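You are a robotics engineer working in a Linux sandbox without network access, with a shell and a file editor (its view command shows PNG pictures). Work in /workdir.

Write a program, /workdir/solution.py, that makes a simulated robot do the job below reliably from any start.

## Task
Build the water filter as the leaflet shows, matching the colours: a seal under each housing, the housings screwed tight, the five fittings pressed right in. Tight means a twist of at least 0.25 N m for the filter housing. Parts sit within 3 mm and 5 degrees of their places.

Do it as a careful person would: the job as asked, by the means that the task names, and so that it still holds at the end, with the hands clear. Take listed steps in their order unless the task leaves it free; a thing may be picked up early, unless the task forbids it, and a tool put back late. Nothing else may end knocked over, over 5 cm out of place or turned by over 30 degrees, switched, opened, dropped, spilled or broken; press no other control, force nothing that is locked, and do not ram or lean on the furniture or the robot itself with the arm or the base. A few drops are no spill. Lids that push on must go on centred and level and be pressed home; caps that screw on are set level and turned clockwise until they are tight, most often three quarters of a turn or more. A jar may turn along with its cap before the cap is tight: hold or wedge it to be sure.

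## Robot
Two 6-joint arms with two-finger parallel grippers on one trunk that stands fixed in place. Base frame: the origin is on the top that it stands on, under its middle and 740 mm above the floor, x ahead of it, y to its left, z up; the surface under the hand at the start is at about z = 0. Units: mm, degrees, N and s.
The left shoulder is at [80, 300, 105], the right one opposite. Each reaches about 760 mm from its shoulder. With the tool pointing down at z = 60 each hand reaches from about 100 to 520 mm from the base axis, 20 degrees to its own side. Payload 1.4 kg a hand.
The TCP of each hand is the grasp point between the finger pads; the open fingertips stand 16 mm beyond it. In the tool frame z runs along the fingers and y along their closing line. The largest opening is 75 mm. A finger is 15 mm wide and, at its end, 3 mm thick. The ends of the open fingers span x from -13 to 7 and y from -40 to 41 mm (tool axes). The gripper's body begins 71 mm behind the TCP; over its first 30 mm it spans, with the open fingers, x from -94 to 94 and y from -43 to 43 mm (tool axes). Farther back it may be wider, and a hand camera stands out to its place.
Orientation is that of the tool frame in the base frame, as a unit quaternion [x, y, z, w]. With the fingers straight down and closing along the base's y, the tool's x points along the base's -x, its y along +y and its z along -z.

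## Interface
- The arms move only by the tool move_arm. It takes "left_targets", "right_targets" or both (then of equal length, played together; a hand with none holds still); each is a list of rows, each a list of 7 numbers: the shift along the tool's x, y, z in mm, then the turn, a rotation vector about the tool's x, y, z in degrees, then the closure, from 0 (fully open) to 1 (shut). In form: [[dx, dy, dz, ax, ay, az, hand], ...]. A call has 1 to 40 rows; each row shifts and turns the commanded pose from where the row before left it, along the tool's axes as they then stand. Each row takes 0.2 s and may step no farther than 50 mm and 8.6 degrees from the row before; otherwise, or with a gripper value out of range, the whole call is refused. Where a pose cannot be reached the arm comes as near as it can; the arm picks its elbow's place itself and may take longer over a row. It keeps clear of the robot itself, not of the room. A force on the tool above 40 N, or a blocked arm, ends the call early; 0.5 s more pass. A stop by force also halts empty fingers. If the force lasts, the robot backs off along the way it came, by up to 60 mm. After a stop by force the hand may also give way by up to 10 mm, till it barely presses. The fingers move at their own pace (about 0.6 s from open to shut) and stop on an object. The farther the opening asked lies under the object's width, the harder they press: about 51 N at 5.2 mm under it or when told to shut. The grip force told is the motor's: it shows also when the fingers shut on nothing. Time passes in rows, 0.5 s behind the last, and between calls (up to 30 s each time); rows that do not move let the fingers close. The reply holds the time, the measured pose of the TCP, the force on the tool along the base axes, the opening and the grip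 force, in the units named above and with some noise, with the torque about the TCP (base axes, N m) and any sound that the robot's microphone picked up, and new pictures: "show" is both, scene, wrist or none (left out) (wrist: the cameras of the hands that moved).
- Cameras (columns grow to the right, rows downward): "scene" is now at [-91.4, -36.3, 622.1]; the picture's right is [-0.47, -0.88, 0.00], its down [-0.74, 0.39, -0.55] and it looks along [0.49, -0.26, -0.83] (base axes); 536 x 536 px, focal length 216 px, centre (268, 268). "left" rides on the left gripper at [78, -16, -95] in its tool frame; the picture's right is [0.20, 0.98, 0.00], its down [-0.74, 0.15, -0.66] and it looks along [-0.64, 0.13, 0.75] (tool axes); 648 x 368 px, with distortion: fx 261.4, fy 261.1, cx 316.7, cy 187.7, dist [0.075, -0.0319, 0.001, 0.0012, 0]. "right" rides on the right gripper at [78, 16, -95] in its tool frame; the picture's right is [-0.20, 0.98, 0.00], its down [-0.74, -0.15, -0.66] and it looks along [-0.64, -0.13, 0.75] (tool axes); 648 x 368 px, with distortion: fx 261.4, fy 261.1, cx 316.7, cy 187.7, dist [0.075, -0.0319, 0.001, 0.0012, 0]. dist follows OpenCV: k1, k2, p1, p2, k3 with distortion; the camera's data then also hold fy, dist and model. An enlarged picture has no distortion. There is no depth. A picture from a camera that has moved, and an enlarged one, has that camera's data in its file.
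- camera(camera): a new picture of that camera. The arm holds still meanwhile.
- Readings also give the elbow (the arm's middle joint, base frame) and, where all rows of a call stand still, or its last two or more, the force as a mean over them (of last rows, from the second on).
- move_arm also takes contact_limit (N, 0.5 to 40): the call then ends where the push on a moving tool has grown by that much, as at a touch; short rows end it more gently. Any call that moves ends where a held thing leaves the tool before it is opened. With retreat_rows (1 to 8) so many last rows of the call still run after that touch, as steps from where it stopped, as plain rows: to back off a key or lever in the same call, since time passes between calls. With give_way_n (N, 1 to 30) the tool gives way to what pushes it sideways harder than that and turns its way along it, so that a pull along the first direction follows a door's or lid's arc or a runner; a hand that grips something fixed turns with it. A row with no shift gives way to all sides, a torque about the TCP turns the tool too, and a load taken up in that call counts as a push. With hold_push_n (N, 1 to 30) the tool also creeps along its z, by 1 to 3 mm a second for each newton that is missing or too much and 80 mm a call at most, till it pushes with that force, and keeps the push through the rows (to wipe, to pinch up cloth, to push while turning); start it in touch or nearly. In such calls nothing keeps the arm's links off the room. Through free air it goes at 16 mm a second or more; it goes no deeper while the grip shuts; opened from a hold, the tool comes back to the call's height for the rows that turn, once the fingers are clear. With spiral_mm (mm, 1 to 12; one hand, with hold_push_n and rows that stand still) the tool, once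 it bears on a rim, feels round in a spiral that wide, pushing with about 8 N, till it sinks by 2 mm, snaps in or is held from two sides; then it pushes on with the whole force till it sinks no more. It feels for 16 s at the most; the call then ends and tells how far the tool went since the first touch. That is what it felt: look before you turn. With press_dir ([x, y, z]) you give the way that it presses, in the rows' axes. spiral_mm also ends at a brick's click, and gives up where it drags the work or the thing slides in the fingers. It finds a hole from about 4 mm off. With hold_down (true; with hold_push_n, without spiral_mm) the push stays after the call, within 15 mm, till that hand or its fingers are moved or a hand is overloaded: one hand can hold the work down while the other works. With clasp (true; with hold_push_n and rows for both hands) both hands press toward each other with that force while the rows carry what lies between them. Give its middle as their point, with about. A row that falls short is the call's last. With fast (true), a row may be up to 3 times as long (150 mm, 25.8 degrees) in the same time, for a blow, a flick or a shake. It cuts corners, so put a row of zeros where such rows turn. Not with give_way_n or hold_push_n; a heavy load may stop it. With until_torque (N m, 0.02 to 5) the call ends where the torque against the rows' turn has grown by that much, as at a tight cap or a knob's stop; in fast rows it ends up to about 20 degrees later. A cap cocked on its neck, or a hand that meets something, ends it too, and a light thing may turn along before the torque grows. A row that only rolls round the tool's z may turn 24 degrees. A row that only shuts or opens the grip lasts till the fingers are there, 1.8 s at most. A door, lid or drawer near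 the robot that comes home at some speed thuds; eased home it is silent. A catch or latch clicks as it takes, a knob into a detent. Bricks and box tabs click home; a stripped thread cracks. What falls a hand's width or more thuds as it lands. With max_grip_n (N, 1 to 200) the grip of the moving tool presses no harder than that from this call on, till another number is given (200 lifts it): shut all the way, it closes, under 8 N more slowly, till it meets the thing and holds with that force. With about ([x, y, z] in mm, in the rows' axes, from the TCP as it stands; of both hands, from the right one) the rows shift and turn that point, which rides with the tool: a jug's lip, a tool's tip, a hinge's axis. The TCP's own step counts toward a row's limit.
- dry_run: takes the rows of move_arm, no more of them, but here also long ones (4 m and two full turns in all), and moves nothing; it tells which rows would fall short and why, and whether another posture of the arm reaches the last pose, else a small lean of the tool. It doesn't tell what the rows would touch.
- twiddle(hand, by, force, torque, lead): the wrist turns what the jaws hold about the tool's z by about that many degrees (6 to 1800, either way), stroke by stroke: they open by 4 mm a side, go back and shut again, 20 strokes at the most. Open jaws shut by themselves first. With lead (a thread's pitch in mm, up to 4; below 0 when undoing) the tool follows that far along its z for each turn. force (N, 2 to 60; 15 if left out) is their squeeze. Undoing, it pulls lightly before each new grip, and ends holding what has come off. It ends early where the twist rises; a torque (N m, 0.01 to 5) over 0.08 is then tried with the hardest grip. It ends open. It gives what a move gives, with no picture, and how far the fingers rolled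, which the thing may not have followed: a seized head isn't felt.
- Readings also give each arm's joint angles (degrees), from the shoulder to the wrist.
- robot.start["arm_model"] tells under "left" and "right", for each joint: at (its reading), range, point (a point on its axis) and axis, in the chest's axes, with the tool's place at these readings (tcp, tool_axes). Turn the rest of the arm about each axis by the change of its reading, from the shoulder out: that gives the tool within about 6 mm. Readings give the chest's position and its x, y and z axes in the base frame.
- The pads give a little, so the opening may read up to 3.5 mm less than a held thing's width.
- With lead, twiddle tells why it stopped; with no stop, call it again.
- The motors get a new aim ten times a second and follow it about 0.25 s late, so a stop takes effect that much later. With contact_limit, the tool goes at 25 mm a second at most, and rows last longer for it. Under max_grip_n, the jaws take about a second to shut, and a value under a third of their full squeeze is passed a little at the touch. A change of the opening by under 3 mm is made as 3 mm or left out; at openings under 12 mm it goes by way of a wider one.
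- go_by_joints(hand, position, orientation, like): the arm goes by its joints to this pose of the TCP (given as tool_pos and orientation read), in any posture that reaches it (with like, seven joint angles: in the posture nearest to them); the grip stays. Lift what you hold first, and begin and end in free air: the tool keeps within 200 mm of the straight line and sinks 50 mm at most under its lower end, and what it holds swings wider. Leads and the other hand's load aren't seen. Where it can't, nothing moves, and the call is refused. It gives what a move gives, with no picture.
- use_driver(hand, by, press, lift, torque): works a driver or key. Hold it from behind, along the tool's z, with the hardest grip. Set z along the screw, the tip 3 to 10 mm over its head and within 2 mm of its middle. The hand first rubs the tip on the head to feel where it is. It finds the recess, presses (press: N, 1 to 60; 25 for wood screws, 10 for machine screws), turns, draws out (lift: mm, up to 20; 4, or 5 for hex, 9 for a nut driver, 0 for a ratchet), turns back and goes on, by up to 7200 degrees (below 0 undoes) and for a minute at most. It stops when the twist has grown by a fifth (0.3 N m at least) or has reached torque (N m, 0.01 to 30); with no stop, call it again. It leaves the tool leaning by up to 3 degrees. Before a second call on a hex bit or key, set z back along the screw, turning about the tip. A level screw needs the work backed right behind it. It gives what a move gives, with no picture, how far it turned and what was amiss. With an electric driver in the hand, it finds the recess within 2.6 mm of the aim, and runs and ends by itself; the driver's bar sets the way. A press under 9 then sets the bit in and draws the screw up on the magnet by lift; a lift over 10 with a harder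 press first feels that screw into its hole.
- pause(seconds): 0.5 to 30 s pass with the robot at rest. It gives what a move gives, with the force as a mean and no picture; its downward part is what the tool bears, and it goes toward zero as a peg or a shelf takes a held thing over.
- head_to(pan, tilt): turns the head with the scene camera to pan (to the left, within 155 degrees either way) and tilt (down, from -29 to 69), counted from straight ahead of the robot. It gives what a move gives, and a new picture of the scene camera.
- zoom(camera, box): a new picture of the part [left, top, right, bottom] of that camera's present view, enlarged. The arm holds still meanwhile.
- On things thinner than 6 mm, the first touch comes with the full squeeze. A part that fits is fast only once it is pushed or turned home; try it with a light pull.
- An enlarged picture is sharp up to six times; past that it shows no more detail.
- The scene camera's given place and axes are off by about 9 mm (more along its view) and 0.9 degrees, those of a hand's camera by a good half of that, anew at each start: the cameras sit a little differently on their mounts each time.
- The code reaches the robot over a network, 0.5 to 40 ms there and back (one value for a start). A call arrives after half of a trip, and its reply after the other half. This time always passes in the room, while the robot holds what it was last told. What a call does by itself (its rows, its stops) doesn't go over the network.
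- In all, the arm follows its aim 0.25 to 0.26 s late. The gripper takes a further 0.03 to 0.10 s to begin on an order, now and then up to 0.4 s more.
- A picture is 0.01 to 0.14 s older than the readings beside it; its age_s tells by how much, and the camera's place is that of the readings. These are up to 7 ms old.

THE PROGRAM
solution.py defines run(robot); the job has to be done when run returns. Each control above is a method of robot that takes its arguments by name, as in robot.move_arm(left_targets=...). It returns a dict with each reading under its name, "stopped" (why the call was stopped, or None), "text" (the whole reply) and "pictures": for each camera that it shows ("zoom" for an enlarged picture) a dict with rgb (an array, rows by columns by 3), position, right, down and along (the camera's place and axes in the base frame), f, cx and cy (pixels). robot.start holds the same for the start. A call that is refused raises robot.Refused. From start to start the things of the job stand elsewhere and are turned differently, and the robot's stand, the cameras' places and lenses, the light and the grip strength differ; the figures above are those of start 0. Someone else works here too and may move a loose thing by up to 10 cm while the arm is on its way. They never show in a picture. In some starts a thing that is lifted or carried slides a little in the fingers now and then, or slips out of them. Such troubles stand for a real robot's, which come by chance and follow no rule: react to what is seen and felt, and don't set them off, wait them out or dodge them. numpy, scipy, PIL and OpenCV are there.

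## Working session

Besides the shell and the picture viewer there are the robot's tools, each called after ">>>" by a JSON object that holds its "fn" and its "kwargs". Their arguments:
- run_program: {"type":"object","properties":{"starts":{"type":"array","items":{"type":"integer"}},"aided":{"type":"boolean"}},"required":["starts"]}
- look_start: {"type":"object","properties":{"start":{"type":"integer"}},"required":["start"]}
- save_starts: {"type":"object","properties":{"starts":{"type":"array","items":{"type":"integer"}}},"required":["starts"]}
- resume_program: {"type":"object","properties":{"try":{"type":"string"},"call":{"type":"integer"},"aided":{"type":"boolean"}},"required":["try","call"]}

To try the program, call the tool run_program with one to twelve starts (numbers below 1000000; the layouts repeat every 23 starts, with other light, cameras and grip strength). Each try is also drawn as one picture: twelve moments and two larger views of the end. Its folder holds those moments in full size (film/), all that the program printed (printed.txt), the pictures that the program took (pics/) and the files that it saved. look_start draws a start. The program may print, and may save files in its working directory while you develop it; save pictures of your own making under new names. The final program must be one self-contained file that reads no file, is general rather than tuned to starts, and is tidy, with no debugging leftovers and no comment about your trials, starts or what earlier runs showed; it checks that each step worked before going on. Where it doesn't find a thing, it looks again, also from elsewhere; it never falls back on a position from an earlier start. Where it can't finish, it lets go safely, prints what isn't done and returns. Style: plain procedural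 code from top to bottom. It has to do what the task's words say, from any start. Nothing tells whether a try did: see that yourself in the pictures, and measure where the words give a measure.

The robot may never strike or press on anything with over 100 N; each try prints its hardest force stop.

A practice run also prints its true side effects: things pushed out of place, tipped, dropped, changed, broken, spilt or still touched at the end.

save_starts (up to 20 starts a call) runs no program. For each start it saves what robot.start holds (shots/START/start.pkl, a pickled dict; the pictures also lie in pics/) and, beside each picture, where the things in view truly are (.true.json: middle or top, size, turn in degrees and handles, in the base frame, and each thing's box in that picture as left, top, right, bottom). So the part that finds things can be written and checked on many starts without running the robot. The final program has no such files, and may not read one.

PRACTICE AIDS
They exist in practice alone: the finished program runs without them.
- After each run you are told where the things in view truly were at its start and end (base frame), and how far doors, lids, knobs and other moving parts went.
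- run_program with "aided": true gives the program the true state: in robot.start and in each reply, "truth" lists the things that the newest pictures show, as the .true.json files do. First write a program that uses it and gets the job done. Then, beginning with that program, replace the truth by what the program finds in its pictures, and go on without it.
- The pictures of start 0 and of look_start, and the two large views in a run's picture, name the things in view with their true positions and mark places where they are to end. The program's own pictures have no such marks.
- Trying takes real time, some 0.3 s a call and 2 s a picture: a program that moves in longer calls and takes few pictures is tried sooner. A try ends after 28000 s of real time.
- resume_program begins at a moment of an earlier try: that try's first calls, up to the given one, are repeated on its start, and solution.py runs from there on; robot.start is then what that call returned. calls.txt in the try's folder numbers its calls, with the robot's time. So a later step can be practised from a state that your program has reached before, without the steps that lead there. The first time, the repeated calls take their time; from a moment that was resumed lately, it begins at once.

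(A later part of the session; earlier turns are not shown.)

```bash
cd /workdir && cat src/i_grasps.py src/j_search.py
```

```text
# ---------------------------------------------------------------- choosing how to hold a thing

SPINS = turn(2, np.arange(24) * 15 * DEG)
LIFT = 25
RELAY_COST = 4
TIGHTEST = np.array([-3, -2, -9])  # the least gaps that are considered at all


def own_gap(kind, tools, opening):
    balls = hand_balls('right', opening)
    centres = balls[:, :3] @ np.swapaxes(tools[..., :3, :3], -1, -2) + tools[..., None, :3, 3]
    return np.min([(distance(solid, centres) - balls[:, 3]).min(-1) for solid in SHAPES[kind]['solids']], 0)


def ways_off(kind, G, width, opening, cost):
    """A grip with each way in which the hand can come off the thing: straight back, or sideways if that is shorter."""
    found, steps = [], np.arange(20, 105, 5)[:, None]
    for way in ((0, 0, -1), (-.94, 0, -.34), (.94, 0, -.34)):
        clear = own_gap(kind, G @ shift(*(steps * way).T), width / 2) > 3
        far = steps[clear.argmax() if clear.any() else -1] + 8
        if not found or far < size(found[0].back) - 10 and own_gap(kind, G @ shift(*far * way / 2), opening) > 3:
            found.append(SimpleNamespace(tool=G, width=width, opening=opening, cost=cost + .5 * bool(found), back=far * way, odd=False))
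        if size(found[0].back) < 55:
            break
    return found


def all_grasps(kind, grips):
    return np.array([grasp for G, width, opening, cost in grips if kind == 'seal' or own_gap(kind, G, min(opening + 3, 75)) > 3.5
                     for grasp in ways_off(kind, G, width, opening, cost)])


GRASPS = {kind: all_grasps(kind, m['grips']) for kind, m in SHAPES.items() if m['grips']}


def hands():
    return [hand for hand, arm in now.arms.items() if arm.usable]


def rate(hand, tools, backs, balls, rise, solids):
    """What it costs to have the tool at these poses, to rise from there and to back off; inf where it cannot."""
    cost = np.full(len(tools), np.inf)
    ok = np.nonzero((tools[:, 2, :3] @ balls[:, :3].T + tools[:, 2, 3:] - balls[:, 3]).min(1) > .5)[0]
    if len(ok):
        ok = ok[inverse(hand, tools[ok])[1] > 3 * DEG]
    if not len(ok):
        return cost
    tools, backs = tools[ok], backs[ok]
    poses = [tools] + [tools @ shift(*backs.T * part) for part in (1, .5) if backs.any()]
    q, room = inverse(hand, np.stack(poses + [raised(tools, rise / part) for part in (1, 2) if rise > 50 * (part - 1)]))
    room, gap = room.min(0), np.full((len(ok), 3), 99.)
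    for postures in q:
        left = (room > 3 * DEG) & (gap > TIGHTEST).all(1)
        if left.any():
            gap[left] = np.minimum(gap[left], clearance(hand, postures[left], balls, solids))
    view = np.arcsin(tools[:, 2, :3] @ unit(now.arms[hand].eye[:3, 3]))
    short = np.c_[(9 - gap[:, 0]) / 4, (1 - gap[:, 0]) * 1.5, (18 - gap[:, 1]) / 5, 4 - gap[:, 1],
                  (14 * DEG - room) / (8 * DEG), (36 * DEG - view) / (10 * DEG)]
    cost[ok] = np.where((room > 3 * DEG) & (gap > TIGHTEST).all(1), (np.maximum(short, 0) ** 2).sum(1), np.inf)
    return cost


def rate_holds(hand, thing, poses, grasps, rise, spare=99):
    """The cost of holding a thing at each of the poses by each of the grasps (the last axis)."""
    cost, solids = np.full(poses.shape[:-2] + (len(grasps),), np.inf), obstacles(hand, [thing])
    openings = np.array([min(grasp.width + spare, grasp.opening) for grasp in grasps])
    for opening in np.unique(openings):
        some, balls = np.nonzero(openings == opening)[0], hand_balls(hand, opening)
        tools = poses[..., None, :, :] @ np.array([grasps[k].tool for k in some])
        backs = np.resize([grasps[k].back for k in some], tools.shape[:-2] + (3,))
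        balls = balls[balls[:, 2] < -8] if thing.kind == 'seal' else balls
        cost[..., some] = rate(hand, tools.reshape(-1, 4, 4), backs.reshape(-1, 3), balls, rise, solids).reshape(tools.shape[:-2])
    return cost


def spun(kind, poses):
    """The poses, each turned about the thing's axis in all the ways that make no difference."""
    return poses[..., None, :, :] @ (SPINS if SHAPES[kind]['round'] else SPINS[:1])


def rate_picks(hand, thing, poses, grasps):
    return rate_holds(hand, thing, spun(thing.kind, poses), grasps, LIFT) + [grasp.cost for grasp in grasps]


def rate_seats(hand, thing, seat, grasps):
    """The cost of each spin (rows) and grasp at the seat; a thing that is not round has to be turned right afterwards."""
    m, poses = SHAPES[thing.kind], raised(now.base @ seat.pose, seat.short) @ SPINS
    cost = rate_holds(hand, thing, poses, grasps, seat.rise - seat.short, 9)
    if not m['round']:
        top = m['dots'][m['dots'][:, 2] > 24]
        gap = gaps(np.swapaxes(poses[:, :3, :3] @ top.T, 1, 2) + poses[:, None, :3, 3], np.ones(len(top)), obstacles(hand, [thing]))
        angle = abs(untwist(SPINS)[:, 5])
        cost += np.where(gap.min(1) > 6, 2.5 * (angle > 0) + angle, np.inf)[:, None]
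    return cost


def cheapest(cost, count):
    order = np.argsort(cost)[:count]
    return order[np.isfinite(cost[order])]


def odd_grasps(hand, thing):
    """Grasps at any angle that get a fitting out of a narrow place, found by trying and improving."""
    m, solids = SHAPES[thing.kind], obstacles(hand, [thing])
    low, high = np.array([[-np.pi, -40 * DEG, -50 * DEG, -5, 2, 7], [np.pi, 40 * DEG, 50 * DEG, 3, 12, 16]])
    tries = RNG.uniform(low, high, (4000, 6))
    for spread in (.08, .04, .02, 0):
        yaw, roll, pitch, along, depth, spare = tries.T
        tools = shift(*apply(thing.pose, m['anchor'])) @ turn(2, yaw) @ turn(0, roll) @ turn(1, np.pi + pitch) @ shift(along, 0, -depth)
        local = inv(tools) @ thing.pose
        x, y, z = np.moveaxis(local[:, :3, :3] @ m['fine'].T + local[:, :3, 3:], 1, 0)
        inside = (x < 11) & (x > -12 - .8 * np.maximum(16 - z, 0)) & (z < 19)
        left, right = np.where(inside, y, 99).min(1) - .5, np.where(inside, y, -99).max(1) + .5
        tools, openings = tools @ shift(0, (left + right) / 2, 0), np.ceil((right - left + spare) / 3) * 3
        own = 4 + (np.maximum(15 - openings + right - left, 0) / 4) ** 2 + (depth / 7) ** 4 / 2 + (along / 3) ** 2 + (right - left) / 20
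        cost = np.full(len(tries), np.inf)
        for opening in np.unique(openings[openings > 0]):
            some = openings == opening
            cost[some] = rate(hand, tools[some], np.resize([0, 0, -40], (some.sum(), 3)), hand_balls(hand, opening), LIFT, solids)
        best = cheapest(cost + own, 10)
        if not len(best):
            return []
        tries = np.r_[tries[best], np.clip(tries[best].repeat(45, 0) + RNG.normal(0, spread, (45 * len(best), 6)) * (high - low), low - [9, 0, 0, 0, 0, 0], high + [9, 0, 0, 0, 0, 0])]
    return [SimpleNamespace(tool=inv(thing.pose) @ tools[k], width=right[k] - left[k], opening=openings[k], cost=own[k],
                            back=np.array([0, 0, -40]), odd=True) for k in best[:4]]


def free_places(thing, count):
    """Poses in which a thing can lie on the table with room all round."""
    m = SHAPES[thing.kind]
    rests = np.array(m['rests'][:{'housing': 3, 'elbow': 2, 'spout': 2}.get(thing.kind, 1 + (thing.kind in NECKS))])
    poses = turn(2, RNG.uniform(0, 2 * np.pi, 12 * count)) @ rests[RNG.integers(len(rests), size=12 * count)]
    poses[:, :2, 3] += RNG.uniform((110, -560), (560, 240), (12 * count, 2)) - poses[:, :2, :3] @ m['centre']
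    dots = np.swapaxes(poses[:, :3, :3] @ m['dots'].T, 1, 2) + poses[:, None, :3, 3]
    return poses[gaps(dots, np.full(len(m['dots']), 6.), obstacles('right', [thing])).min(1) > ROOMY - 1][:count]


def plan_relay(thing, seat, options, enough):
    """Of options (hand, grasps, their costs): the best way to lay a thing down where it can be taken to its seat."""
    grasps, best = GRASPS[thing.kind], None
    seats = {hand: rate_seats(hand, thing, seat, grasps).min(0) for hand in hands()}
    for batch in range(10):
        places = free_places(thing, 60)
        there = [rate_holds(hand, thing, spun(thing.kind, raised(places, 2)), held, LIFT, 9) + cost for hand, held, cost in options]
        ok = cheapest(np.min([cost.min((1, 2)) for cost in there], 0), 40)
        onward = np.full(len(ok), 40.) + abs(places[ok, 1, 3] - now.base[1, 3]) / 50
        for hand, at_seat in seats.items():
            some = cheapest(at_seat + [grasp.cost for grasp in grasps] + 2 * RNG.random(len(grasps)), 20)
            if len(some) and len(ok):
                cost = rate_picks(hand, thing, places[ok], grasps[some]) + at_seat[some]
                onward = np.minimum(onward, cost.min((1, 2)))
        for (hand, held, _), cost in zip(options, there):
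            total = cost[ok] + onward[:, None, None] + RELAY_COST
            if total.min(initial=np.inf) < (best.cost if best else np.inf):
                k, spin, g = np.unravel_index(total.argmin(), total.shape)
                best = SimpleNamespace(cost=total.min(), thing=thing, hand=hand, grasp=held[g], place=spun(thing.kind, places[ok[k]])[spin])
        if best and best.cost < enough + min(cost.min() for cost in seats.values()) + batch / 2:
            break
    return best


def plan_fetch(things, seat):
    """The best thing, hand and grasp for a seat, going there at once or by way of a place on the table."""
    grasps, plans, options = GRASPS[things[0].kind], [], {}
    seats = {hand: rate_seats(hand, things[0], seat, grasps).min(0) for hand in hands()}
    for k, thing in enumerate(things):
        picks = {hand: rate_picks(hand, thing, thing.pose, grasps).min(0) + thing.trouble[hand] for hand in hands()}
        cramped = thing.kind in SOCKETS and thing.kind != 'spout' and min(cost.min() for cost in picks.values()) > 9
        for hand, cost in picks.items():
            plans += [SimpleNamespace(cost=(cost + seats[hand])[g], thing=thing, hand=hand, grasp=grasps[g], place=None)
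                      for g in cheapest(cost + seats[hand], 1)]
            some = np.r_[grasps[cheapest(cost + RNG.random(len(cost)), 14)], odd_grasps(hand, thing) if cramped else []]
            if len(some):
                options.setdefault(k, []).append((hand, some, rate_picks(hand, thing, thing.pose, some).min(0) + thing.trouble[hand]))
    for k, choice in options.items():
        least = min(cost.min() for _, _, cost in choice) + RELAY_COST + 2
        if all(plan.cost > least + min(cost.min() for cost in seats.values()) for plan in plans):
            plans += filter(None, [plan_relay(things[k], seat, choice, least)])
    return min(plans, key=lambda plan: plan.cost, default=None)


# ---------------------------------------------------------------- finding things again

def sight_held(hand, p):
    """Finds the held thing in its hand's picture, where it may have slid, and tells whether it is still there."""
    arm = now.arms[hand]
    kind, view = arm.held.kind, inv(arm.eye)
    m = SHAPES[kind]
    prior = belief(arm.in_hand, m['centre'], (3, 3, 2, 8, 8, 8) if kind == 'seal' else (3, 1, 3, 2, 6, 2), m['round'])
    fits = [track(m, view @ arm.in_hand, p, [6, 4, 2.5, 1.5, 1], prior)]
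    if fits[0][1] < .55:
        for slide in RNG.normal(0, [5, 0, 5, 0, 12 * DEG, 0], (12, 6)):
            T, score, _ = track(m, view @ twist(slide) @ arm.in_hand, p, [5, 3, 2, 1], prior)
            fits.append((T, score - .08))
    T, score = max(fits, key=lambda fit: fit[1])[:2]
    print('  held', len(now.log), f'{score:.2f}', untwist(arm.eye @ T @ inv(arm.in_hand))[:3], f'{angle_between((arm.eye @ T)[:3, 2], arm.in_hand[:3, 2]) / DEG:.1f}')  #dbg
    now.notes.append(('fit', len(now.log), kind, T, score))  #dbg
    if kind == 'seal':
        fingertips = apply(inv(arm.eye @ T), (0, 0, 14))
        there = score > .4 and np.hypot(size(fingertips[:2]) - 26.3, fingertips[2] - 3) < 5.5
    else:
        there = arm.opening > 4
    if there and score > .28:
        arm.in_hand = arm.eye @ T
    return there


def move_base(T):
    for thing in now.things:
        if thing.seat:
            thing.pose = T @ inv(now.base) @ thing.pose
    now.base = T


def forget(thing, spot):
    now.things = [it for it in now.things if it is not thing]
    now.hints.append((thing.kind, spot, 110))
    now.stale = True


def review(p, but=None):
    """Notices tall loose things that are no longer where they were."""
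    for thing in things_of('housing', *NECKS):
        if thing is not but and not thing.seat and thing.pose is not None:
            shown, share = agreement(p, thing.kind, thing.pose)
            print('  review', len(now.log), thing.kind, middle(thing), f'{shown:.2f} {share:.2f}') if shown > .6 and share < .45 else 0  #dbg
            if shown > .6 and share < .2:
                forget(thing, middle(thing))


def observe(hand, but=None):
    """A hand picture with all that is known entered in it, but for one thing; 'base' is the base's pose as it shows it."""
    arm, p = now.arms[hand], look(hand)
    if arm.held:
        p['held'] = sight_held(hand, p)
        account_for(p, arm.held.kind, arm.tool @ arm.in_hand)
    for thing in now.things:
        if thing is not but and thing.pose is not None:
            account_for(p, thing.kind, thing.pose)
    T, score, info = sight_base(p, 1)
    p['base'] = p['pose'] @ T if score > .35 else now.base
    moved = untwist(inv(now.base) @ p['base'])
    if score > .5 and (size(moved[:2]) > 4 or abs(moved[5]) > 1.5 * DEG) and size(p['base'][:3, 3] - p['pose'][:3, 3]) < 330:
        print('  BASE MOVED', len(now.log), f'{score:.2f}', moved * [1, 1, 1, 57, 57, 57])  #dbg
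        move_base(levelled(p['base']))
    account_for(p, 'base', p['base'])
    p['base score'] = score  #dbg
    review(p, but)
    return p


def resight(p, thing):
    """Finds a loose thing again in a picture, where it was or near there; tells whether it did."""
    def merit(score, T):
        return score + .3 * (agreement(p, kind, T)[1] - .5) * (kind != 'spout')

    kind = thing.kind
    score, T = settle(kind, thing.pose, p, [10, 6, 4, 2.5, 1.5, 1], (20, 20, 1.5, 2, 2, 90))
    score = merit(score, T)
    for fits in candidates(kind, p, middle(thing), 130):
        for other, S in fits:
            apart = size(apply(S, SHAPES[kind]['centre']) - middle(thing))
            if other > .25 and (apart < 40 or score < .4) and merit(other, S) - .05 > score and plausible(kind, S, thing):
                score, T = merit(other, S) - .05, S
        if score > SURE + .1:
            break
    print('  seen', len(now.log), kind, f'{score:.2f} {agreement(p, kind, T)[1]:.2f}', apply(T, SHAPES[kind]['centre']), apply(T, SHAPES[kind]['centre']) - middle(thing), T[:3, 2])  #dbg
    now.notes.append(('fit', len(now.log), kind, inv(p['pose']) @ T, score))  #dbg
    if score > .4:
        thing.pose = T
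    else:
        forget(thing, middle(thing))
    return score > .4


def overview(p):
    """Enters the robot and all that is known into a scene picture."""
    p['pose'] = now.scene['pose']
    mask_robot(p)
    account_for(p, 'base', now.base)
    for thing in now.things:
        account_for(p, thing.kind, thing.pose)
    return p


def rescan():
    """Parks the arms and goes over the table again with the scene camera."""
    for hand in SIDE:
        park(hand)
    find_things(overview(mosaic()), now.base[:3, 3], 520)
    now.stale = False


def in_sight(camera, spots, tops):
    """How well a hand's camera at this pose shows each of the spots, given the heights of what stands on the table."""
    x, y, z = apply(inv(camera), spots).T
    shown = (abs(x) < z) & (y > -.6 * z) & (y < .25 * z)
    for height in (20, 28, 45, 70, 100, 135):
        point = spots + (camera[:3, 3] - spots) * (height - spots[:, 2:]) / (camera[2, 3] - spots[:, 2:])
        i, j = np.clip((point - CELLS[0, 0])[:, :2] / CELL + .5, 0, np.array(tops.shape) - 1).astype(int).T
        shown &= tops[i, j] < height
    return shown * np.clip((480 - size(spots - camera[:3, 3])) / 240, 0, 1)


def search(views):
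    """Looks for the missing things with the hands' cameras, where they are likeliest to be."""
    tops, solids = np.zeros(CELLS.shape[:2]), obstacles('right')
    for height in (4, 20, 28, 45, 70, 100, 135):
        tops[np.min([distance(solid, CELLS + [0, 0, height]) for solid in solids], 0) < 0] = height
    x, y = CELLS[..., 0], CELLS[..., 1]
    spaced = (x % 20 == 0) & (y % 20 == 0) & (x > 20) & (y > now.wall) & (y < 300) & (now.fields[0][2] > 0) & (tops < 40)
    spots = CELLS[spaced] + (tops[spaced, None] + 8) * UP
    usual, left = (.06 + now.unseen[spaced] + (now.fields[1][2][spaced] < 9)) * (tops[spaced] == 0) + .02, np.ones(len(spots))
    for _ in range(views):
        if not missing():
            break
        hope = left * (usual + sum(np.exp(-(size(spots - spot) / radius) ** 2) * 3000 / radius ** 1.7
                                   for kind, spot, radius in now.hints if kind in missing()))
        options = [(hand, q, in_sight(forward(hand, q) @ now.arms[hand].eye, spots, tops))
                   for spot in RNG.choice(spots, 5, p=hope / hope.sum()) for hand in hands()
                   for q in viewpoints(hand, spot, 170, 340, 55 * DEG, 45)[:25]]
        if options:
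            hand, q, shown = max(options, key=lambda option: option[2] @ hope)
            left *= 1 - .85 * shown
            print('  search', len(now.log), hand, missing(), (shown * hope) @ spots / (shown @ hope), f'{shown @ hope:.0f} of {hope.sum():.0f}')  #dbg
            if attempt(travel, hand, q):
                find_things(observe(hand), forward(hand, q)[:3, 3], 420)
    now.hints = [hint for hint in now.hints if hint[0] in missing()]
    map_room(now.scene)
```

```bash
cd /workdir && cat src/d_body.py src/e_paths.py; cat build.py dev/debug.py dev/resume.py
```

```text
# ---------------------------------------------------------------- the robot's body and what it must keep off

# The finger along the tool's z: where its sloping edge lies and how thick it is.
FINGER_Z = np.array([-62, -50, -40, -20, 0, 16.])
FINGER_BACK = np.array([-94, -92, -62, -38, -20, -7.5])
FINGER_THICK = np.array([27, 27, 22, 14, 8, 3.])


def finger_balls():
    balls = []
    for z in (14.5, 10, 4, -3, -11, -20, -31, -43, -53):
        r, back = np.interp(z, FINGER_Z, FINGER_THICK) / 2, np.interp(z, FINGER_Z, FINGER_BACK)
        count = int(np.ceil((7 - back - 2 * r) / max(1.7 * r, 6))) + 1
        balls += [(x, r, z, r) for x in np.linspace(back + r, 7 - r, count)]
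    return np.array(balls)


FINGER = finger_balls()
PALM = np.array([(x, y, -73, 13) for x in (-83, -57, -30, -4) for y in (-32, 0, 32)]
                + [(-44, 0, z, 32) for z in (-105, -135, -166)]
                + [(-75, 0, -92, 19), (10, 5, -103, 8), (35, 9, -101, 8), (58, 13, -99, 8), (83, 17, -99, 18)])
ARM = [(1, (0, 0, z), 38) for z in (0, 55, 105, 155, 205)] + [(1, (0, 0, 264), 52), (2, (35, 0, 45), 52)] \
    + [(2, (x, 0, 60), 35) for x in (95, 145, 195)] + [(2, (245, 0, 60), 44), (3, (35, 0, 45), 36), (3, (74, 0, 60), 42)]
FIXTURES = [can(30, 0, 450, turn(1, -17 * DEG)), can(56, 0, 14), can(42, 0, 50)] + [
    solid for y in (-300, 300) for solid in (box((24, y - 100, 0), (96, y + 100, 8)), can(44, 0, 70, shift(60, y, 0)))]


def hand_balls(hand, opening):
    """Balls (x, y, z, radius) that fill the hand, in the tool's frame; the fingers come first."""
    finger = FINGER + [0, opening / 2, 0, 0]
    return np.r_[finger, finger * [1, -1, 1, 1], PALM * [1, SIDE[hand], 1, 1]]


def body_balls(hand, q, balls):
    """Centres and radii of the given balls on the tool and of the arm's balls, for a stack of postures."""
    F = frames(hand, q)
    arm = np.stack([F[link][..., :3, :] @ (*centre, 1) for link, centre, _ in ARM], -2)
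    tool = balls[:, :3] @ np.swapaxes(F[6][..., :3, :3], -1, -2) + F[6][..., None, :3, 3]
    return np.concatenate([tool, arm], -2), np.r_[balls[:, 3], [r for _, _, r in ARM]]


def hand_faces(opening):
    """The hand as its own camera sees it, a little oversize, in the tool's frame."""
    faces = [block((-94, -50, -84), (11, 50, -61), 'black')[0]]
    for side in (1, -1):
        rings = np.array([[(9, -.8, z), (9, t + 2.5, z), (x - 2, t + 2.5, z), (x - 2, -.8, z), (9, -.8, z)]
                          for z, x, t in zip(FINGER_Z + [0, 0, 0, 0, 0, 3], FINGER_BACK, FINGER_THICK)])
        rings = np.r_[rings, 0 * rings[:1] + rings[-1].mean(0)] + [0, opening / 2, 0]
        faces.append(quads(rings * [1, side, 1], 'black')[0][:, ::side])
    return np.concatenate(faces)


def distance(solid, points):
    T, half = solid
    local = (points - T[:3, 3]) @ T[:3, :3]
    if len(half) == 1:
        return size(local) - half[0]
    if len(half) == 2:
        local = np.stack([size(local[..., :2]), local[..., 2]], -1)
    over = abs(local) - half
    return size(np.maximum(over, 0)) + np.minimum(over.max(-1), 0)


def solids_of(kind, T):
    return [(T @ S, half) for S, half in SHAPES[kind]['solids']]


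def cover(p, centres, radii, mask):
    """Marks in mask where balls lie in the picture."""
    ring = np.array([(np.cos(a), np.sin(a)) for a in np.arange(12) * np.pi / 6])
    for centre, r in zip(apply(inv(p['pose']), centres), radii):
        if centre[2] > r + 20:
            across = unit(np.cross(centre, (0, 1, 0)))
            rim = centre + 1.04 * r * ring @ np.array([across, np.cross(unit(centre), across)])
            cv2.fillConvexPoly(mask, np.clip(pixel(p, rim), -9000, 9000).astype(np.int32), 1)


def cover_solids(p, solids, margin, mask):
    a = np.arange(16) * np.pi / 8
    for T, half in solids:
        h = half + margin
        foot = h[0] * np.c_[np.cos(a), np.sin(a)] if len(h) == 2 else h[:2] * [(1, 1), (1, -1), (-1, 1), (-1, -1)]
        corners = apply(inv(p['pose']) @ T, [(x, y, z) for x, y in foot for z in (-h[-1], h[-1])])
        if corners[:, 2].min() > 20:
            cv2.fillConvexPoly(mask, cv2.convexHull(np.clip(pixel(p, corners), -9000, 9000).astype(np.int32)), 1)


# ---------------------------------------------------------------- keeping clear

CELL = 4.
CELLS = np.stack(np.meshgrid(np.arange(-100, 800, CELL), np.arange(-900, 800, CELL), 0, indexing='ij'), -1)[:, :, 0]
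SWEEP = np.array([400, 400, 350, 250, 200, 130])  # how far the hand goes for each radian of a joint
ROOMY = 26


def other_hand(hand):
    return 'left' if hand == 'right' else 'right'


def obstacles(hand, but=()):
    """The solids that this arm must keep off: the fixtures, the things on the table and the other, parked arm."""
    other = other_hand(hand)
    centres, radii = body_balls(other, PARK, np.r_[hand_balls(other, 75)[-len(PALM):], [(-15, 0, -25, 55)]])
    return (FIXTURES + solids_of('base', now.base) + [(shift(*c), np.array([r])) for c, r in zip(centres, radii)]
            + [solid for thing in now.things if thing.pose is not None and not any(thing is it for it in but)
               for solid in solids_of(thing.kind, thing.pose)])


def gaps(centres, radii, solids):
    """The gap from each ball to the room and the solids; gaps over ROOMY are not told apart."""
    points, r = centres.reshape(-1, 3), np.resize(radii, centres.shape[:-1]).ravel()
    x, y, z = points.T.copy()
    gap = np.minimum(y - now.wall, ROOMY + r)
    for top, lean, field in now.fields:
        i = np.clip((x - lean * z - CELLS[0, 0, 0]) / CELL + .5, 0, field.shape[0] - 1).astype(int)
        j = np.clip((y - CELLS[0, 0, 1]) / CELL + .5, 0, field.shape[1] - 1).astype(int)
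        gap = np.minimum(gap, np.sqrt(field[i, j] ** 2 + np.maximum(z - top, 0) ** 2))
    gap -= r
    low, high = (points - r[:, None]).min(0) - ROOMY, (points + r[:, None]).max(0) + ROOMY
    for T, half in solids:
        extent = abs(T[:3, :3]) @ half[[0, -2 % len(half), -1]]
        if (T[:3, 3] + extent > low).all() and (T[:3, 3] - extent < high).all():
            near = np.nonzero(abs(z - T[2, 3]) - r < extent[2] + ROOMY)[0]
            for k, along in enumerate((x, y)):
                near = near[abs(along[near] - T[k, 3]) - r[near] < extent[k] + ROOMY]
            gap[near] = np.minimum(gap[near], distance((T, half), points[near]) - r[near])
    return gap.reshape(centres.shape[:-1])


def clearance(hand, q, balls, solids):
    """Three columns, for each posture: the gap at the fingertips, the gap elsewhere and the height above the table."""
    centres, radii = body_balls(hand, q, balls)
    own = np.nonzero((balls[:, 2] < -60) | (np.arange(len(balls)) % 6 == 0))[0]
    shoulder = slice(len(balls), len(balls) + 5)
    apart = size(centres[:, own, None] - centres[:, None, shoulder]) - radii[own, None] - radii[shoulder]
    keep = np.r_[:len(balls), len(balls) + 2:len(radii)]
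    gap, tips = gaps(centres[:, keep], radii[keep], solids), np.r_[balls[:, 2] > -25, np.zeros(len(ARM) - 2, bool)]
    return np.c_[gap[:, tips].min(1), np.minimum(gap[:, ~tips].min(1), apart.min((1, 2))), (centres[..., 2] - radii).min(1)]


def between(a, b, step):
    return a + (b - a) * np.linspace(0, 1, 2 + int(size((b - a) * SWEEP) / step))[1:, None]


def way_out(hand, q, balls, solids):
    """Short steps that lead from the posture q back and up, out of a narrow place."""
    path, gap = [q], clearance(hand, q[None], balls, solids)[0, :2].min()
    while gap < ROOMY - 1 and len(path) < 9:
        here = forward(hand, path[-1])
        poses = raised(here, RNG.uniform(0, 9, 80)) @ twist(RNG.normal([0, 0, -5, 0, 0, 0], [4, 3, 5, .015, .04, .015], (80, 6)))
        steps, room = inverse(hand, poses)
        found = clearance(hand, steps, balls, solids).min(1)
        gain = found + (poses[:, :3, 3] - here[:3, 3]) @ (UP - here[:3, 2]) / 8 + np.minimum(room, 8 * DEG) / DEG
        gain[(room < DEG) | (found < gap - 1)] = -np.inf
        if np.isinf(gain.max()):
            break
        path.append(steps[gain.argmax()])
        gap = found[gain.argmax()]
    return path


def route(hand, start, goal, balls, solids):
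    """Postures that lead from start to goal, high and well clear except near the two ends; None if there is no way."""
    leaving, arriving = way_out(hand, start, balls, solids), way_out(hand, goal, balls, solids)
    ends = start, goal = np.array([leaving[-1], arriving[-1]])
    at_ends = clearance(hand, ends, balls, solids)
    for wanted, slope in (((25, 25, 115), (.12, .12, .35)), ((18, 18, 50), (.06, .06, .15)), ((8, 10, 20), (.02, .02, .05))):
        def free(q):
            away = size((q[:, None] - ends) * SWEEP)[..., None]
            need = np.minimum(wanted, (at_ends - 2 + away * slope).min(1))
            reachable = inverse(hand, forward(hand, q))
            return ((clearance(hand, q, balls, solids) >= need).all(1) & (size(reachable[0] - q) < .01)
                    & (reachable[1] > np.minimum(3 * DEG, away.min((1, 2)) / 2000)))

        share = np.clip(RNG.uniform(-.6, 1.6, (260, 1)), 0, 1)
        nodes, lift = start + share * (goal - start), RNG.random((260, 1))
        nodes += lift * ((PARK - nodes) * [0, 1, 1, 1, .3, 0] + RNG.normal(0, .3, nodes.shape) * RNG.random((260, 1)))
        nodes = np.r_[ends, nodes[free(nodes)]]
        lengths, checked = size((nodes[:, None] - nodes) * SWEEP) + 25, set()
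        for _ in range(120):
            cost, before = dijkstra(lengths, indices=1, return_predecessors=True)
            if np.isinf(cost[0]):
                break
            chain = [0]
            while chain[-1] != 1:
                chain.append(before[chain[-1]])
            for a, b in zip(chain, chain[1:]):
                if (a, b) not in checked and not free(between(nodes[a], nodes[b], 14)).all():
                    lengths[a, b] = lengths[b, a] = 0
                    break
                checked.add((a, b))
            else:
                return np.array(leaving[1:] + list(nodes[chain[1:-1]]) + arriving[::-1])
    return None


def viewpoints(hand, spot, near, far, steep, gap):
    """Postures from which the hand's camera sees a spot from above, between two distances, with a gap all round."""
    count = 6000
    around, tilt = RNG.uniform(0, 2 * np.pi, count), np.arccos(RNG.uniform(np.cos(steep), 1, count))
    camera = (shift(*spot) @ turn(2, around) @ turn(1, np.pi - tilt) @ shift(0, 0, -RNG.uniform(near, far, count))
              @ turn(2, RNG.uniform(0, 2 * np.pi, count)) @ turn(0, RNG.uniform(-.25, -.08, count)))
    q, room = inverse(hand, camera @ inv(now.arms[hand].eye))
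    q = q[room > 8 * DEG][:400]
    if len(q):
        balls = carried(hand) + [0, 0, 0, max(gap - 20, 0)]
        q = q[clearance(hand, q, balls, obstacles(hand)).min(1) > min(gap, 20)]
    return q
import sys,glob
final='--final' in sys.argv
extra=[a for a in sys.argv[1:] if not a.startswith('--')]
src=''.join(open(f).read() for f in sorted(glob.glob('/workdir/src/*.py')))
if final:
    src=''.join(l for l in src.splitlines(True) if not l.rstrip().endswith('#dbg'))
else:
    src=src.replace('import cv2\n','import os\nos.environ["OMP_NUM_THREADS"]=os.environ["OPENBLAS_NUM_THREADS"]="1"\nimport cv2\n',1)+open('/workdir/dev/debug.py').read()
for f in extra: src+='\n'+open(f).read()
open('/workdir/solution.py','w').write(src)
compile(src,'solution.py','exec');print(len(src.splitlines()),'lines')


import pickle, time, traceback, zlib
cv2.setNumThreads(1)
np.set_printoptions(precision=1, suppress=True, linewidth=200)


def state():
    d = {k: v for k, v in vars(now).items() if k not in ('robot', 'log', 'notes')}
    if 'scene' in d:
        d['scene'] = {k: v for k, v in d['scene'].items() if k not in ('image', 'screens', 'known')}
    return zlib.compress(pickle.dumps(d), 1)


def checkpoint(name=''):
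    n = len(now.log)
    open(f'state_{n}.pkl', 'wb').write(state())
    print('==', n, name, 'cpu %.0f' % time.process_time(), 't %.0f' % max([l[2].get('time_s', 0) for l in now.log if l] + [0]), flush=True)


def dump():
    pickle.dump((now.log, now.notes), open('log.pkl', 'wb'))


def restore(robot, path):
    vars(now).update(pickle.loads(zlib.decompress(open(path, 'rb').read())))
    now.robot, now.notes = robot, []
    vars(now).setdefault('stale', False)
    for seat in now.seats:
        vars(seat).update(vars(seat_for(seat.kind, seat.colour)), **{k: v for k, v in vars(seat).items() if k in ('thing', 'snapped', 'turned')})
    now.log = [None] * int(path.split('_')[-1][:-4])
    take_readings(robot.start)


def quietly(job):
    """Sends the debug prints to trace.txt and shows only the setbacks."""
    import sys
    out, sys.stdout = sys.stdout, open('trace.txt', 'w', buffering=1)
    try:
        job()
    except BaseException:
        print('CRASH', ' | '.join(l.strip() for l in traceback.format_exc().splitlines() if not set(l) <= set(' ~^'))[-600:])
    finally:
        sys.stdout = out
        dump()
        lines = [l for l in open('trace.txt') if l.startswith(('Setback', 'Not done', 'CRASH'))]
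        print(''.join(lines[:6] + [l for l in lines[6:] if not l.startswith('Setback')][:12]), 'calls', len(now.log), 'cpu %.0f' % time.process_time())


if 'run' in globals():
    real_run = run

    def run(robot):
        quietly(lambda: real_run(robot))
# usage: resume.py RUNFOLDER CALL [step] : builds a solution.py that goes on from a checkpoint
import sys,os,glob
d=glob.glob('/workdir/runs/'+sys.argv[1]+'*')[0] if not os.path.isdir('/workdir/runs/'+sys.argv[1]) else '/workdir/runs/'+sys.argv[1]
n=sys.argv[2];count=int(sys.argv[3]) if len(sys.argv)>3 else 99
open('/tmp/r.py','w').write(f'''
def go(robot):
    restore(robot,'{d}/state_{n}.pkl')
    del now.seats[{count}:]
    {sys.argv[4] if len(sys.argv)>4 else 'pass'}
    attempt(build)
    for seat in now.seats: print('Not done:',seat.kind)
    for hand in SIDE: attempt(park, hand)
def run(robot):
    quietly(lambda: go(robot))
''')
os.system('cd /workdir && python build.py /tmp/r.py')
print(os.path.basename(d),n)
```

```bash
cd /workdir && cat src/a_geometry.py src/c_vision.py
```

```text
"""Builds the water filter: seals, cartridges, housings and fittings, in the leaflet's order.

Units are mm, rad and N. A pose is a 4x4 matrix; most helpers also take stacks of them.
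"""
from types import SimpleNamespace

import cv2
import numpy as np
from scipy.optimize import least_squares
from scipy.sparse.csgraph import dijkstra
from scipy.spatial.transform import Rotation

DEG = np.pi / 180
UP = np.array([0., 0., 1.])
RNG = np.random.default_rng(0)
now = SimpleNamespace()  # the robot, its arms and what is known of the table


def require(condition, complaint):
    """Breaks off the present attempt unless the condition holds."""
    if not condition:
        raise RuntimeError(complaint)


def attempt(step, *args):
    """Carries out a step and tells whether it went through."""
    try:
        step(*args)
    except RuntimeError as setback:
        print('Setback:', setback)
        print('   at', len(now.log), [f.name for f in traceback.extract_tb(setback.__traceback__)][1:-1])  #dbg
        return False
    return True


# ---------------------------------------------------------------- poses

def unit(v):
    return v / np.maximum(np.linalg.norm(v, axis=-1, keepdims=True), 1e-12)


def size(v):
    return np.linalg.norm(v, axis=-1)


def wrap(angle):
    return (angle + np.pi) % (2 * np.pi) - np.pi


def shift(x, y, z):
    x, y, z = np.broadcast_arrays(x, y, z)
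    T = np.zeros(x.shape + (4, 4)) + np.eye(4)
    T[..., 0, 3], T[..., 1, 3], T[..., 2, 3] = x, y, z
    return T


def turn(axis, angle):
    angle = np.asarray(angle, float)
    i, j = (axis + 1) % 3, (axis + 2) % 3
    T = np.zeros(angle.shape + (4, 4)) + np.eye(4)
    T[..., i, i] = T[..., j, j] = np.cos(angle)
    T[..., j, i] = np.sin(angle)
    T[..., i, j] = -T[..., j, i]
    return T


def inv(T):
    S = np.zeros_like(T) + np.eye(4)
    S[..., :3, :3] = np.swapaxes(T[..., :3, :3], -1, -2)
    S[..., :3, 3:] = -S[..., :3, :3] @ T[..., :3, 3:]
    return S


def apply(T, points):
    return np.asarray(points, float) @ T[:3, :3].T + T[:3, 3]


def twist(v):
    """The pose made of a shift v[:3] and a rotation vector v[3:]."""
    v = np.array(v, float)
    T = shift(v[..., 0], v[..., 1], v[..., 2])
    T[..., :3, :3] = Rotation.from_rotvec(v[..., 3:].reshape(-1, 3)).as_matrix().reshape(v.shape[:-1] + (3, 3))
    return T


def untwist(T):
    w = Rotation.from_matrix(T[..., :3, :3].reshape(-1, 3, 3)).as_rotvec().reshape(T.shape[:-2] + (3,))
    return np.concatenate([T[..., :3, 3], w], -1)


def levelled(T):
    """The nearest pose that stands flat on the table."""
    return shift(T[0, 3], T[1, 3], 0) @ turn(2, np.arctan2(T[1, 0], T[0, 0]))


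def raised(T, height):
    return shift(0, 0, height) @ T


def angle_between(a, b):
    return np.arccos(np.clip((a * b).sum(-1), -1, 1))


# ---------------------------------------------------------------- the arms

SIDE = {'right': 1, 'left': -1}
AXES = [2, 1, 1, 1, 2, 0]
LINKS = [shift(0, 0, 0), shift(20, 0, 105), shift(0, 0, 264), shift(245, 0, 60), shift(74, 0, 0), shift(0, 0, 0)]
TOOL = shift(166.3, 0, -44) @ turn(1, 90 * DEG)
LOW = np.radians([-140, -88, -88, -88, -88, -118])
HIGH = np.radians([140, 118, 85, 88, 88, 118])
MASSES = [(1, 1.5, (0, 0, 130)), (2, 1., (120, 0, 50)), (3, .45, (50, 0, 30)), (4, .4, (20, 0, 0)), (5, .7, (80, 0, -20))]
PARK = np.radians([0, -30, -20, 50, 0, 0])


def frames(hand, q):
    """The frames of the six joints and of the tool."""
    T, out = shift(60, -300 * SIDE[hand], 0), []
    for i in range(6):
        T = T @ LINKS[i] @ turn(AXES[i], q[..., i])
        out.append(T)
    return out + [T @ TOOL]


def forward(hand, q):
    return frames(hand, q)[6]


def inverse(hand, T):
    """Joint angles for tool poses, and the room left to the nearest limit (below 0: out of reach)."""
    x, y, z = T[..., :3, 0], T[..., :3, 1], T[..., :3, 2]
    wrist = T[..., :3, 3] - 166.3 * z - 44 * x - [60, -300 * SIDE[hand], 105]
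    q1 = np.arctan2(wrist[..., 1], wrist[..., 0])
    c, s = np.cos(q1), np.sin(q1)
    q5 = np.arcsin(np.clip(z[..., 1] * c - z[..., 0] * s, -1, 1))
    pitch = np.arctan2(-z[..., 2], z[..., 0] * c + z[..., 1] * s)
    radius = size(wrist[..., :2])
    out, high = radius - 20 - 74 * np.cos(pitch), wrist[..., 2] + 74 * np.sin(pitch)
    span, fore = np.hypot(out, high), np.hypot(245, 60)
    at_shoulder = (264 ** 2 + span ** 2 - fore ** 2) / (2 * 264 * span)
    at_elbow = (264 ** 2 + fore ** 2 - span ** 2) / (2 * 264 * fore)
    q2 = np.arctan2(out, high) - np.arccos(np.clip(at_shoulder, -1, 1))
    q3 = np.pi / 2 - np.arccos(np.clip(at_elbow, -1, 1)) + np.arctan2(60, 245)
    top = np.stack([np.sin(pitch) * c, np.sin(pitch) * s, np.cos(pitch)], -1)
    q6 = np.arctan2((y * top).sum(-1), -(x * top).sum(-1))
    q = np.stack([q1, q2, q3, wrap(pitch - q2 - q3), q5, q6], -1)
    room = np.minimum(np.minimum(q - LOW, HIGH - q).min(-1), (radius - 50) / 300)
    return q, np.where(abs(at_shoulder) > 1, -1, np.minimum(room, 78 * DEG - abs(q5)))


def jacobian(hand, q, point):
    """How a point on the tool (m) and the tool's turn (rad) follow each joint; a row for each joint."""
    F = frames(hand, q)
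    axes = np.stack([F[i][..., :3, AXES[i]] for i in range(6)], -2)
    arms = np.stack([point - F[i][..., :3, 3] for i in range(6)], -2)
    return np.concatenate([np.cross(axes, arms) / 1000, axes], -1)


def gravity_load(hand, q):
    """The torque of the arm's own weight on each joint, in N m."""
    F, load = frames(hand, q), np.zeros(q.shape)
    for link, mass, centre in MASSES:
        load[..., :link + 1] -= 9.81 * mass * jacobian(hand, q, F[link][..., :3, :] @ (*centre, 1))[..., :link + 1, 2]
    return load


# ---------------------------------------------------------------- pictures

def camera_pose(raw):
    pose = shift(*raw['position'])
    pose[:3, :3] = Rotation.from_matrix(np.c_[raw['right'], raw['down'], raw['along']]).as_matrix()
    return pose


def picture(raw):
    """An undistorted picture with a colour label for each pixel; 'known' marks what has been accounted for."""
    rgb, f, centre = raw['rgb'], raw['f'], np.array([raw['cx'], raw['cy']]) - .5
    if 'dist' in raw:
        lens, ideal = (np.array([[f, 0, centre[0]], [0, fy, centre[1]], [0, 0, 1]]) for fy in (raw['fy'], f))
        maps = cv2.initUndistortRectifyMap(lens, np.array(raw['dist'], float), None, ideal, rgb.shape[1::-1], cv2.CV_32FC1)
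        rgb = cv2.remap(rgb, *maps, cv2.INTER_CUBIC, borderMode=cv2.BORDER_REPLICATE)
    image = cv2.GaussianBlur(rgb.astype('f'), (0, 0), .7)
    log = np.log(cv2.GaussianBlur(image, (0, 0), .7) + 4)
    tint = np.dstack([log[..., 0] - log[..., 1], log[..., 2] - log[..., 1], log.max(2)])
    some, table = tint[::4, ::4].reshape(-1, 3), np.array([-.28, .11, 4.7], 'f')
    for _ in range(3):
        like = (size(some[:, :2] - table[:2]) < .1) & (some[:, 2] > 4.1)
        if like.mean() > .06:
            table = (np.median(some[like], 0) * 3 + [-.28, .11, 4.7]).astype('f') / 4
    u, v, light = cv2.split(tint - table)
    label, best = np.zeros(u.shape, np.uint8), np.full(u.shape, np.inf, 'f')
    for k, (u0, v0, dark, bright) in enumerate(TINTS.values()):
        miss = (u - u0) ** 2 + (v - v0) ** 2 + (light - np.clip(light, dark, bright)) ** 2
        label[miss < best] = k
        best = np.minimum(best, miss)
    return dict(image=image, label=label, f=f, centre=centre, pose=camera_pose(raw),
                screens=[], known=np.zeros_like(label), shadow=np.zeros_like(label))


def pixel(p, points):
    return points[..., :2] / np.maximum(points[..., 2:], 1) * p['f'] + p['centre']


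def labels(p, uv, layer='label'):
    flat = uv.reshape(len(uv), -1, 2).astype('f')
    return cv2.remap(p[layer], flat, None, cv2.INTER_NEAREST).reshape(uv.shape[:-1])


def in_view(p, uv, border=4):
    return ((uv > border) & (uv < np.array(p['label'].shape[::-1]) - 1 - border)).all(-1)


def on_plane(p, uv, z):
    """Where the rays through the pixels uv come down to the height z."""
    ray = np.concatenate([(uv - p['centre']) / p['f'], np.ones(uv.shape[:-1] + (1,))], -1) @ p['pose'][:3, :3].T
    return p['pose'][:3, 3] + ray * (z - p['pose'][2, 3]) / np.minimum(ray[..., 2:], -1e-3)


def screen(p, faces):
    """Those of the faces, given in the camera's frame, that can hide something: their planes and boxes."""
    normal = np.cross(faces[:, 2] - faces[:, 0], faces[:, 3] - faces[:, 1])
    level = (normal * faces[:, 0]).sum(1)
    front = (level < 0) & (faces[..., 2].max(1) > 1)
    faces, uv = faces[front], pixel(p, faces[front])
    sides = np.cross(faces, np.roll(faces, -1, 1))
    return np.concatenate([normal[front, None], sides], 1), level[front], uv.min(1), uv.max(1)


def hidden(p, points, screens):
    """Which points, given in the camera's frame, lie behind one of the screens."""
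    behind, uv, nearer = np.zeros(len(points), bool), pixel(p, points), points - .4 * unit(points)
    for planes, level, low, high in screens:
        near = (low < uv.max(0, initial=0)).all(1) & (high > uv.min(0, initial=9999)).all(1)
        if near.any():
            reach = (planes[near].reshape(-1, 3) @ nearer.T).reshape(near.sum(), 5, -1)
            behind |= ((reach[:, 0] < level[near, None]) & (reach[:, 1:].max(1) <= 0)).any(0)
    return behind


def outline(m, T, p, count=220):
    """Points on the visible edges of mesh m at pose T in the camera's frame, with their outward normals."""
    facing = ((inv(T)[:3, 3] - m['faces'][:, 0]) * m['normal']).sum(1) > 0
    one, other = facing[m['one']], facing[m['other']]
    edge = np.nonzero((one != other) | (one & m['crease']))[0]
    a, b = apply(T, m['start'][edge]), apply(T, m['end'][edge])
    along = pixel(p, b) - pixel(p, a)
    ends = np.r_[0, np.cumsum(size(along) * (a[:, 2] > 15) * (b[:, 2] > 15) * in_view(p, pixel(p, (a + b) / 2), -300))]
    step = np.clip(ends[-1] / count, 2.5, 9 if count > 100 else 99)
    marks = np.arange(step / 2, ends[-1], step)
    k = np.searchsorted(ends, marks) - 1
    edge, points = edge[k], a[k] + ((marks - ends[k]) / (ends[k + 1] - ends[k]))[:, None] * (b - a)[k]
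    normal = unit(along[k])[:, ::-1] * [-1, 1] * np.where(one[edge], 1, -1)[:, None]
    own = ~hidden(p, points, [screen(p, apply(T, m['faces'][facing]))])
    seen = own & in_view(p, pixel(p, points)) & ~hidden(p, points, p['screens'] if count > 100 else [])
    edge = edge[seen]
    return dict(points=apply(inv(T), points[seen]), normal=normal[seen], rim=(one != other)[edge], step=step,
                colour=m['colour'][np.where(one, m['one'], m['other'])[edge]], share=seen.sum() / max(own.sum(), 1))


def find_edges(p, uv, c, reach):
    """For each point of an outline: the offset to the likeliest edge across it, and how sure that is."""
    h = max(.5, reach / 14)
    s = np.arange(-reach - 2 * h, reach + 2.1 * h, h)
    line = (uv[:, None] + c['normal'][:, None] * s[:, None]).astype('f')
    aside = (c['normal'][:, None, ::-1] * [1, -1]).astype('f')
    values = sum(cv2.remap(p['image'], line + k * aside, None, cv2.INTER_LINEAR, borderMode=cv2.BORDER_REPLICATE) for k in (-1, 0, 1))
    slope = size(values[:, 2:] - values[:, :-2]) / (6 * h)
    depth = c['normal'][:, None] * max(2, reach / 5)
    inside, outside = (MATCH[c['colour'][:, None], labels(p, line[:, 2:-2] + k * depth)] for k in (-1, 1))
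    fit = (.12 + .88 * inside) * (1 - .4 * outside * c['rim'][:, None])
    peak = (slope[:, 1:-1] >= slope[:, :-2]) & (slope[:, 1:-1] > slope[:, 2:])
    best = (np.sqrt(slope[:, 1:-1]) * peak * fit * np.exp(-(s[2:-2] / reach) ** 2)).argmax(1)
    row = np.arange(len(best))
    before, at, after = (slope[row, best + k] for k in range(3))
    offset = s[best + 2] + h * np.clip(.5 * (before - after) / np.minimum(before - 2 * at + after, -1e-6), -1, 1)
    return offset, np.clip((at - 1.2) / 4, 0, 1) * peak[row, best] * (.2 + .8 * inside[row, best])


def belief(T, centre, spread, spins=False):
    """Information on a thing's own twist, from spreads (mm, degrees) along the axes that T is given in."""
    R = T[:3, :3]
    A = np.block([[R, R @ np.cross(np.eye(3), centre).T], [np.zeros((3, 3)), R]])
    A[:, 5] *= not spins
    A /= (np.array(spread) * [1, 1, 1, DEG, DEG, DEG])[:, None]
    return A.T @ A


def track(m, T, p, reaches, prior=np.zeros((6, 6)), believed=None):
    """Fits mesh m to the picture's edges, from pose T in the camera's frame; reaches are search widths in mm.

    Returns the pose, the share of the outline that was found, and the information on the pose.
    """
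    believed, score, info = T if believed is None else believed, 0., np.zeros((6, 6))
    for reach in reaches:
        c = outline(m, T, p)
        if len(c['points']) < 12:
            return T, 0., np.zeros((6, 6))
        points, normal = c['points'], c['normal']
        at = apply(T, points)
        scale = p['f'] / np.median(at[:, 2])
        offset, sure = find_edges(p, pixel(p, at), c, max(reach * scale, 2))
        target = (pixel(p, at) * normal).sum(1) + offset
        slack = max(.7, m['rough'] * scale, reach * scale / 4)
        for _ in range(4):
            at = apply(T, points)
            miss = target - (pixel(p, at) * normal).sum(1)
            pull = np.c_[normal, -(normal * at[:, :2]).sum(1) / at[:, 2]] * p['f'] / at[:, 2:] @ T[:3, :3]
            J = np.c_[pull, np.cross(points, pull)]
            weight = sure / (1 + (miss / slack) ** 2) ** 2
            JW = J.T * weight * min(1, c['step'] / 4) / (1 + (.3 * scale) ** 2)
            info = JW @ J
            damping = np.diag([.02] * 3 + [100] * 3)
            T = T @ twist(np.linalg.solve(info + prior + damping, JW @ miss - prior @ untwist(inv(believed) @ T)))
        score = np.average(sure * np.exp(-(miss / slack / 1.5) ** 2), weights=1 + c['rim'])
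    return T, score * min(1, .4 + 1.2 * c['share']), info


def settle(kind, T, p, reaches, spread=(50, 50, .5, 1, 1, 90)):
    """Fits a thing that rests near the pose T; poses are in the base frame."""
    m, view = SHAPES[kind], inv(p['pose'])
    T, score, _ = track(m, view @ T, p, reaches, belief(T, m['centre'], spread, m['round']))
    return score, p['pose'] @ T


def agreement(p, kind, T):
    """How much of a thing at the pose T the picture would show, and which share of that has the thing's colour."""
    m, S = SHAPES[kind], inv(p['pose']) @ T
    points = apply(S, m['faces'].mean(1))
    uv = pixel(p, points)[None]
    facing = m['area'] * np.maximum(-(unit(points) * (m['normal'] @ S[:3, :3].T)).sum(1), 0)
    shown = facing * (in_view(p, uv) & (labels(p, uv, 'shadow') == 0))[0] * (points[:, 2] > 30) * ~hidden(p, points, p['screens'])
    return shown.sum() / facing.sum(), MATCH[m['colour'], labels(p, uv)[0]] @ shown / max(shown.sum(), 1)


def patches(m, key, p, near, within):
    """Groups of pixels where a thing's anchor may be, going by its colour."""
    mask = (MATCH[key] == 1).astype(np.uint8)[p['label']] > p['known']
    mask = cv2.morphologyEx(mask.astype(np.uint8), cv2.MORPH_OPEN, np.ones((3, 3), np.uint8))
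    _, groups, stats, middles = cv2.connectedComponentsWithStats(mask)
    spots = on_plane(p, middles, m['anchor'][2] / 2)
    scales = p['f'] / np.maximum(apply(inv(p['pose']), spots)[:, 2], 30)
    areas = stats[1:, 4] / scales[1:] ** 2
    for k in np.nonzero((areas > m['least']) & (areas < 30 * m['reach'] ** 2))[0] + 1:
        v, u = np.nonzero(groups[stats[k, 1]:, stats[k, 0]:][:stats[k, 3], :stats[k, 2]] == k)
        area = np.zeros(stats[k, 3:1:-1], np.uint8)
        cv2.fillConvexPoly(area, cv2.convexHull(np.c_[u, v].astype(np.int32)), 1)
        step = max(1, int(m['grain'] * scales[k] * .8))
        uv = np.argwhere(area[::step, ::step])[:, ::-1] * step + stats[k, :2]
        uv = uv[size(on_plane(p, uv, m['anchor'][2] / 2)[:, :2] - near[:2]) < within + m['anchor'][2] / 2]
        for piece in np.array_split(uv, 1 + len(uv) // 800)[:4]:
            if len(piece):
                yield piece


def detect(kind, p, near, within, floor=0, tries=8, loose=.5):
    """Likely poses of a thing in a picture, with their scores, the best first."""
    m, view, guesses = SHAPES[kind], inv(p['pose']), []
    for uv in [uv for key in m['keys'] for uv in patches(m, key, p, near, within)]:
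        for rest in raised(np.array(m['rests']), floor):
            steps = 1 if m['round'] and abs(rest[2, 2]) > .99 else int(np.clip(m['reach'] * 3 / m['grain'], 18, 72))
            spots = on_plane(p, uv, apply(rest, m['anchor'])[2])
            middle = spots.mean(0)
            moves = ((spots - middle) @ view[:3, :3].T)[:, None]
            for yaw in np.arange(steps) * 2 * np.pi / steps:
                T = turn(2, yaw) @ rest
                T = shift(*middle - apply(T, m['anchor'])) @ T
                c = outline(m, view @ T, p, 70)
                if c['rim'].sum() > 10:
                    at = (apply(view @ T, c['points']) + moves).astype('f')
                    edge, depth = pixel(p, at), c['normal'] * m['grain'] * .7 * p['f'] / at[0, 0, 2]
                    inside, outside = (MATCH[c['colour'], labels(p, edge + k * depth)] for k in (-1, 1))
                    fit = np.maximum(inside * (1 - .7 * outside * c['rim']), .4 * labels(p, edge - depth, 'known')).mean(1)
                    guesses.append((fit.max(), shift(*spots[fit.argmax()] - middle) @ T))
    found, tried = [], []
    for fit, T in sorted(guesses, key=lambda g: -g[0]):
        if fit < .25 or len(tried) >= tries:
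            break
        close = [S for S in tried if size(apply(S, m['centre']) - apply(T, m['centre'])) < m['reach'] * .6]
        if len(close) < 4 and all(size(untwist(inv(S) @ T)[3:]) > 25 * DEG for S in close):
            tried.append(T)
            found.append(settle(kind, T, p, m['grain'] * np.array([2.2, 1.5, 1, .6, .3]), (50, 50, loose, loose, loose, 90)))
    return sorted(found, key=lambda g: -g[0])
```

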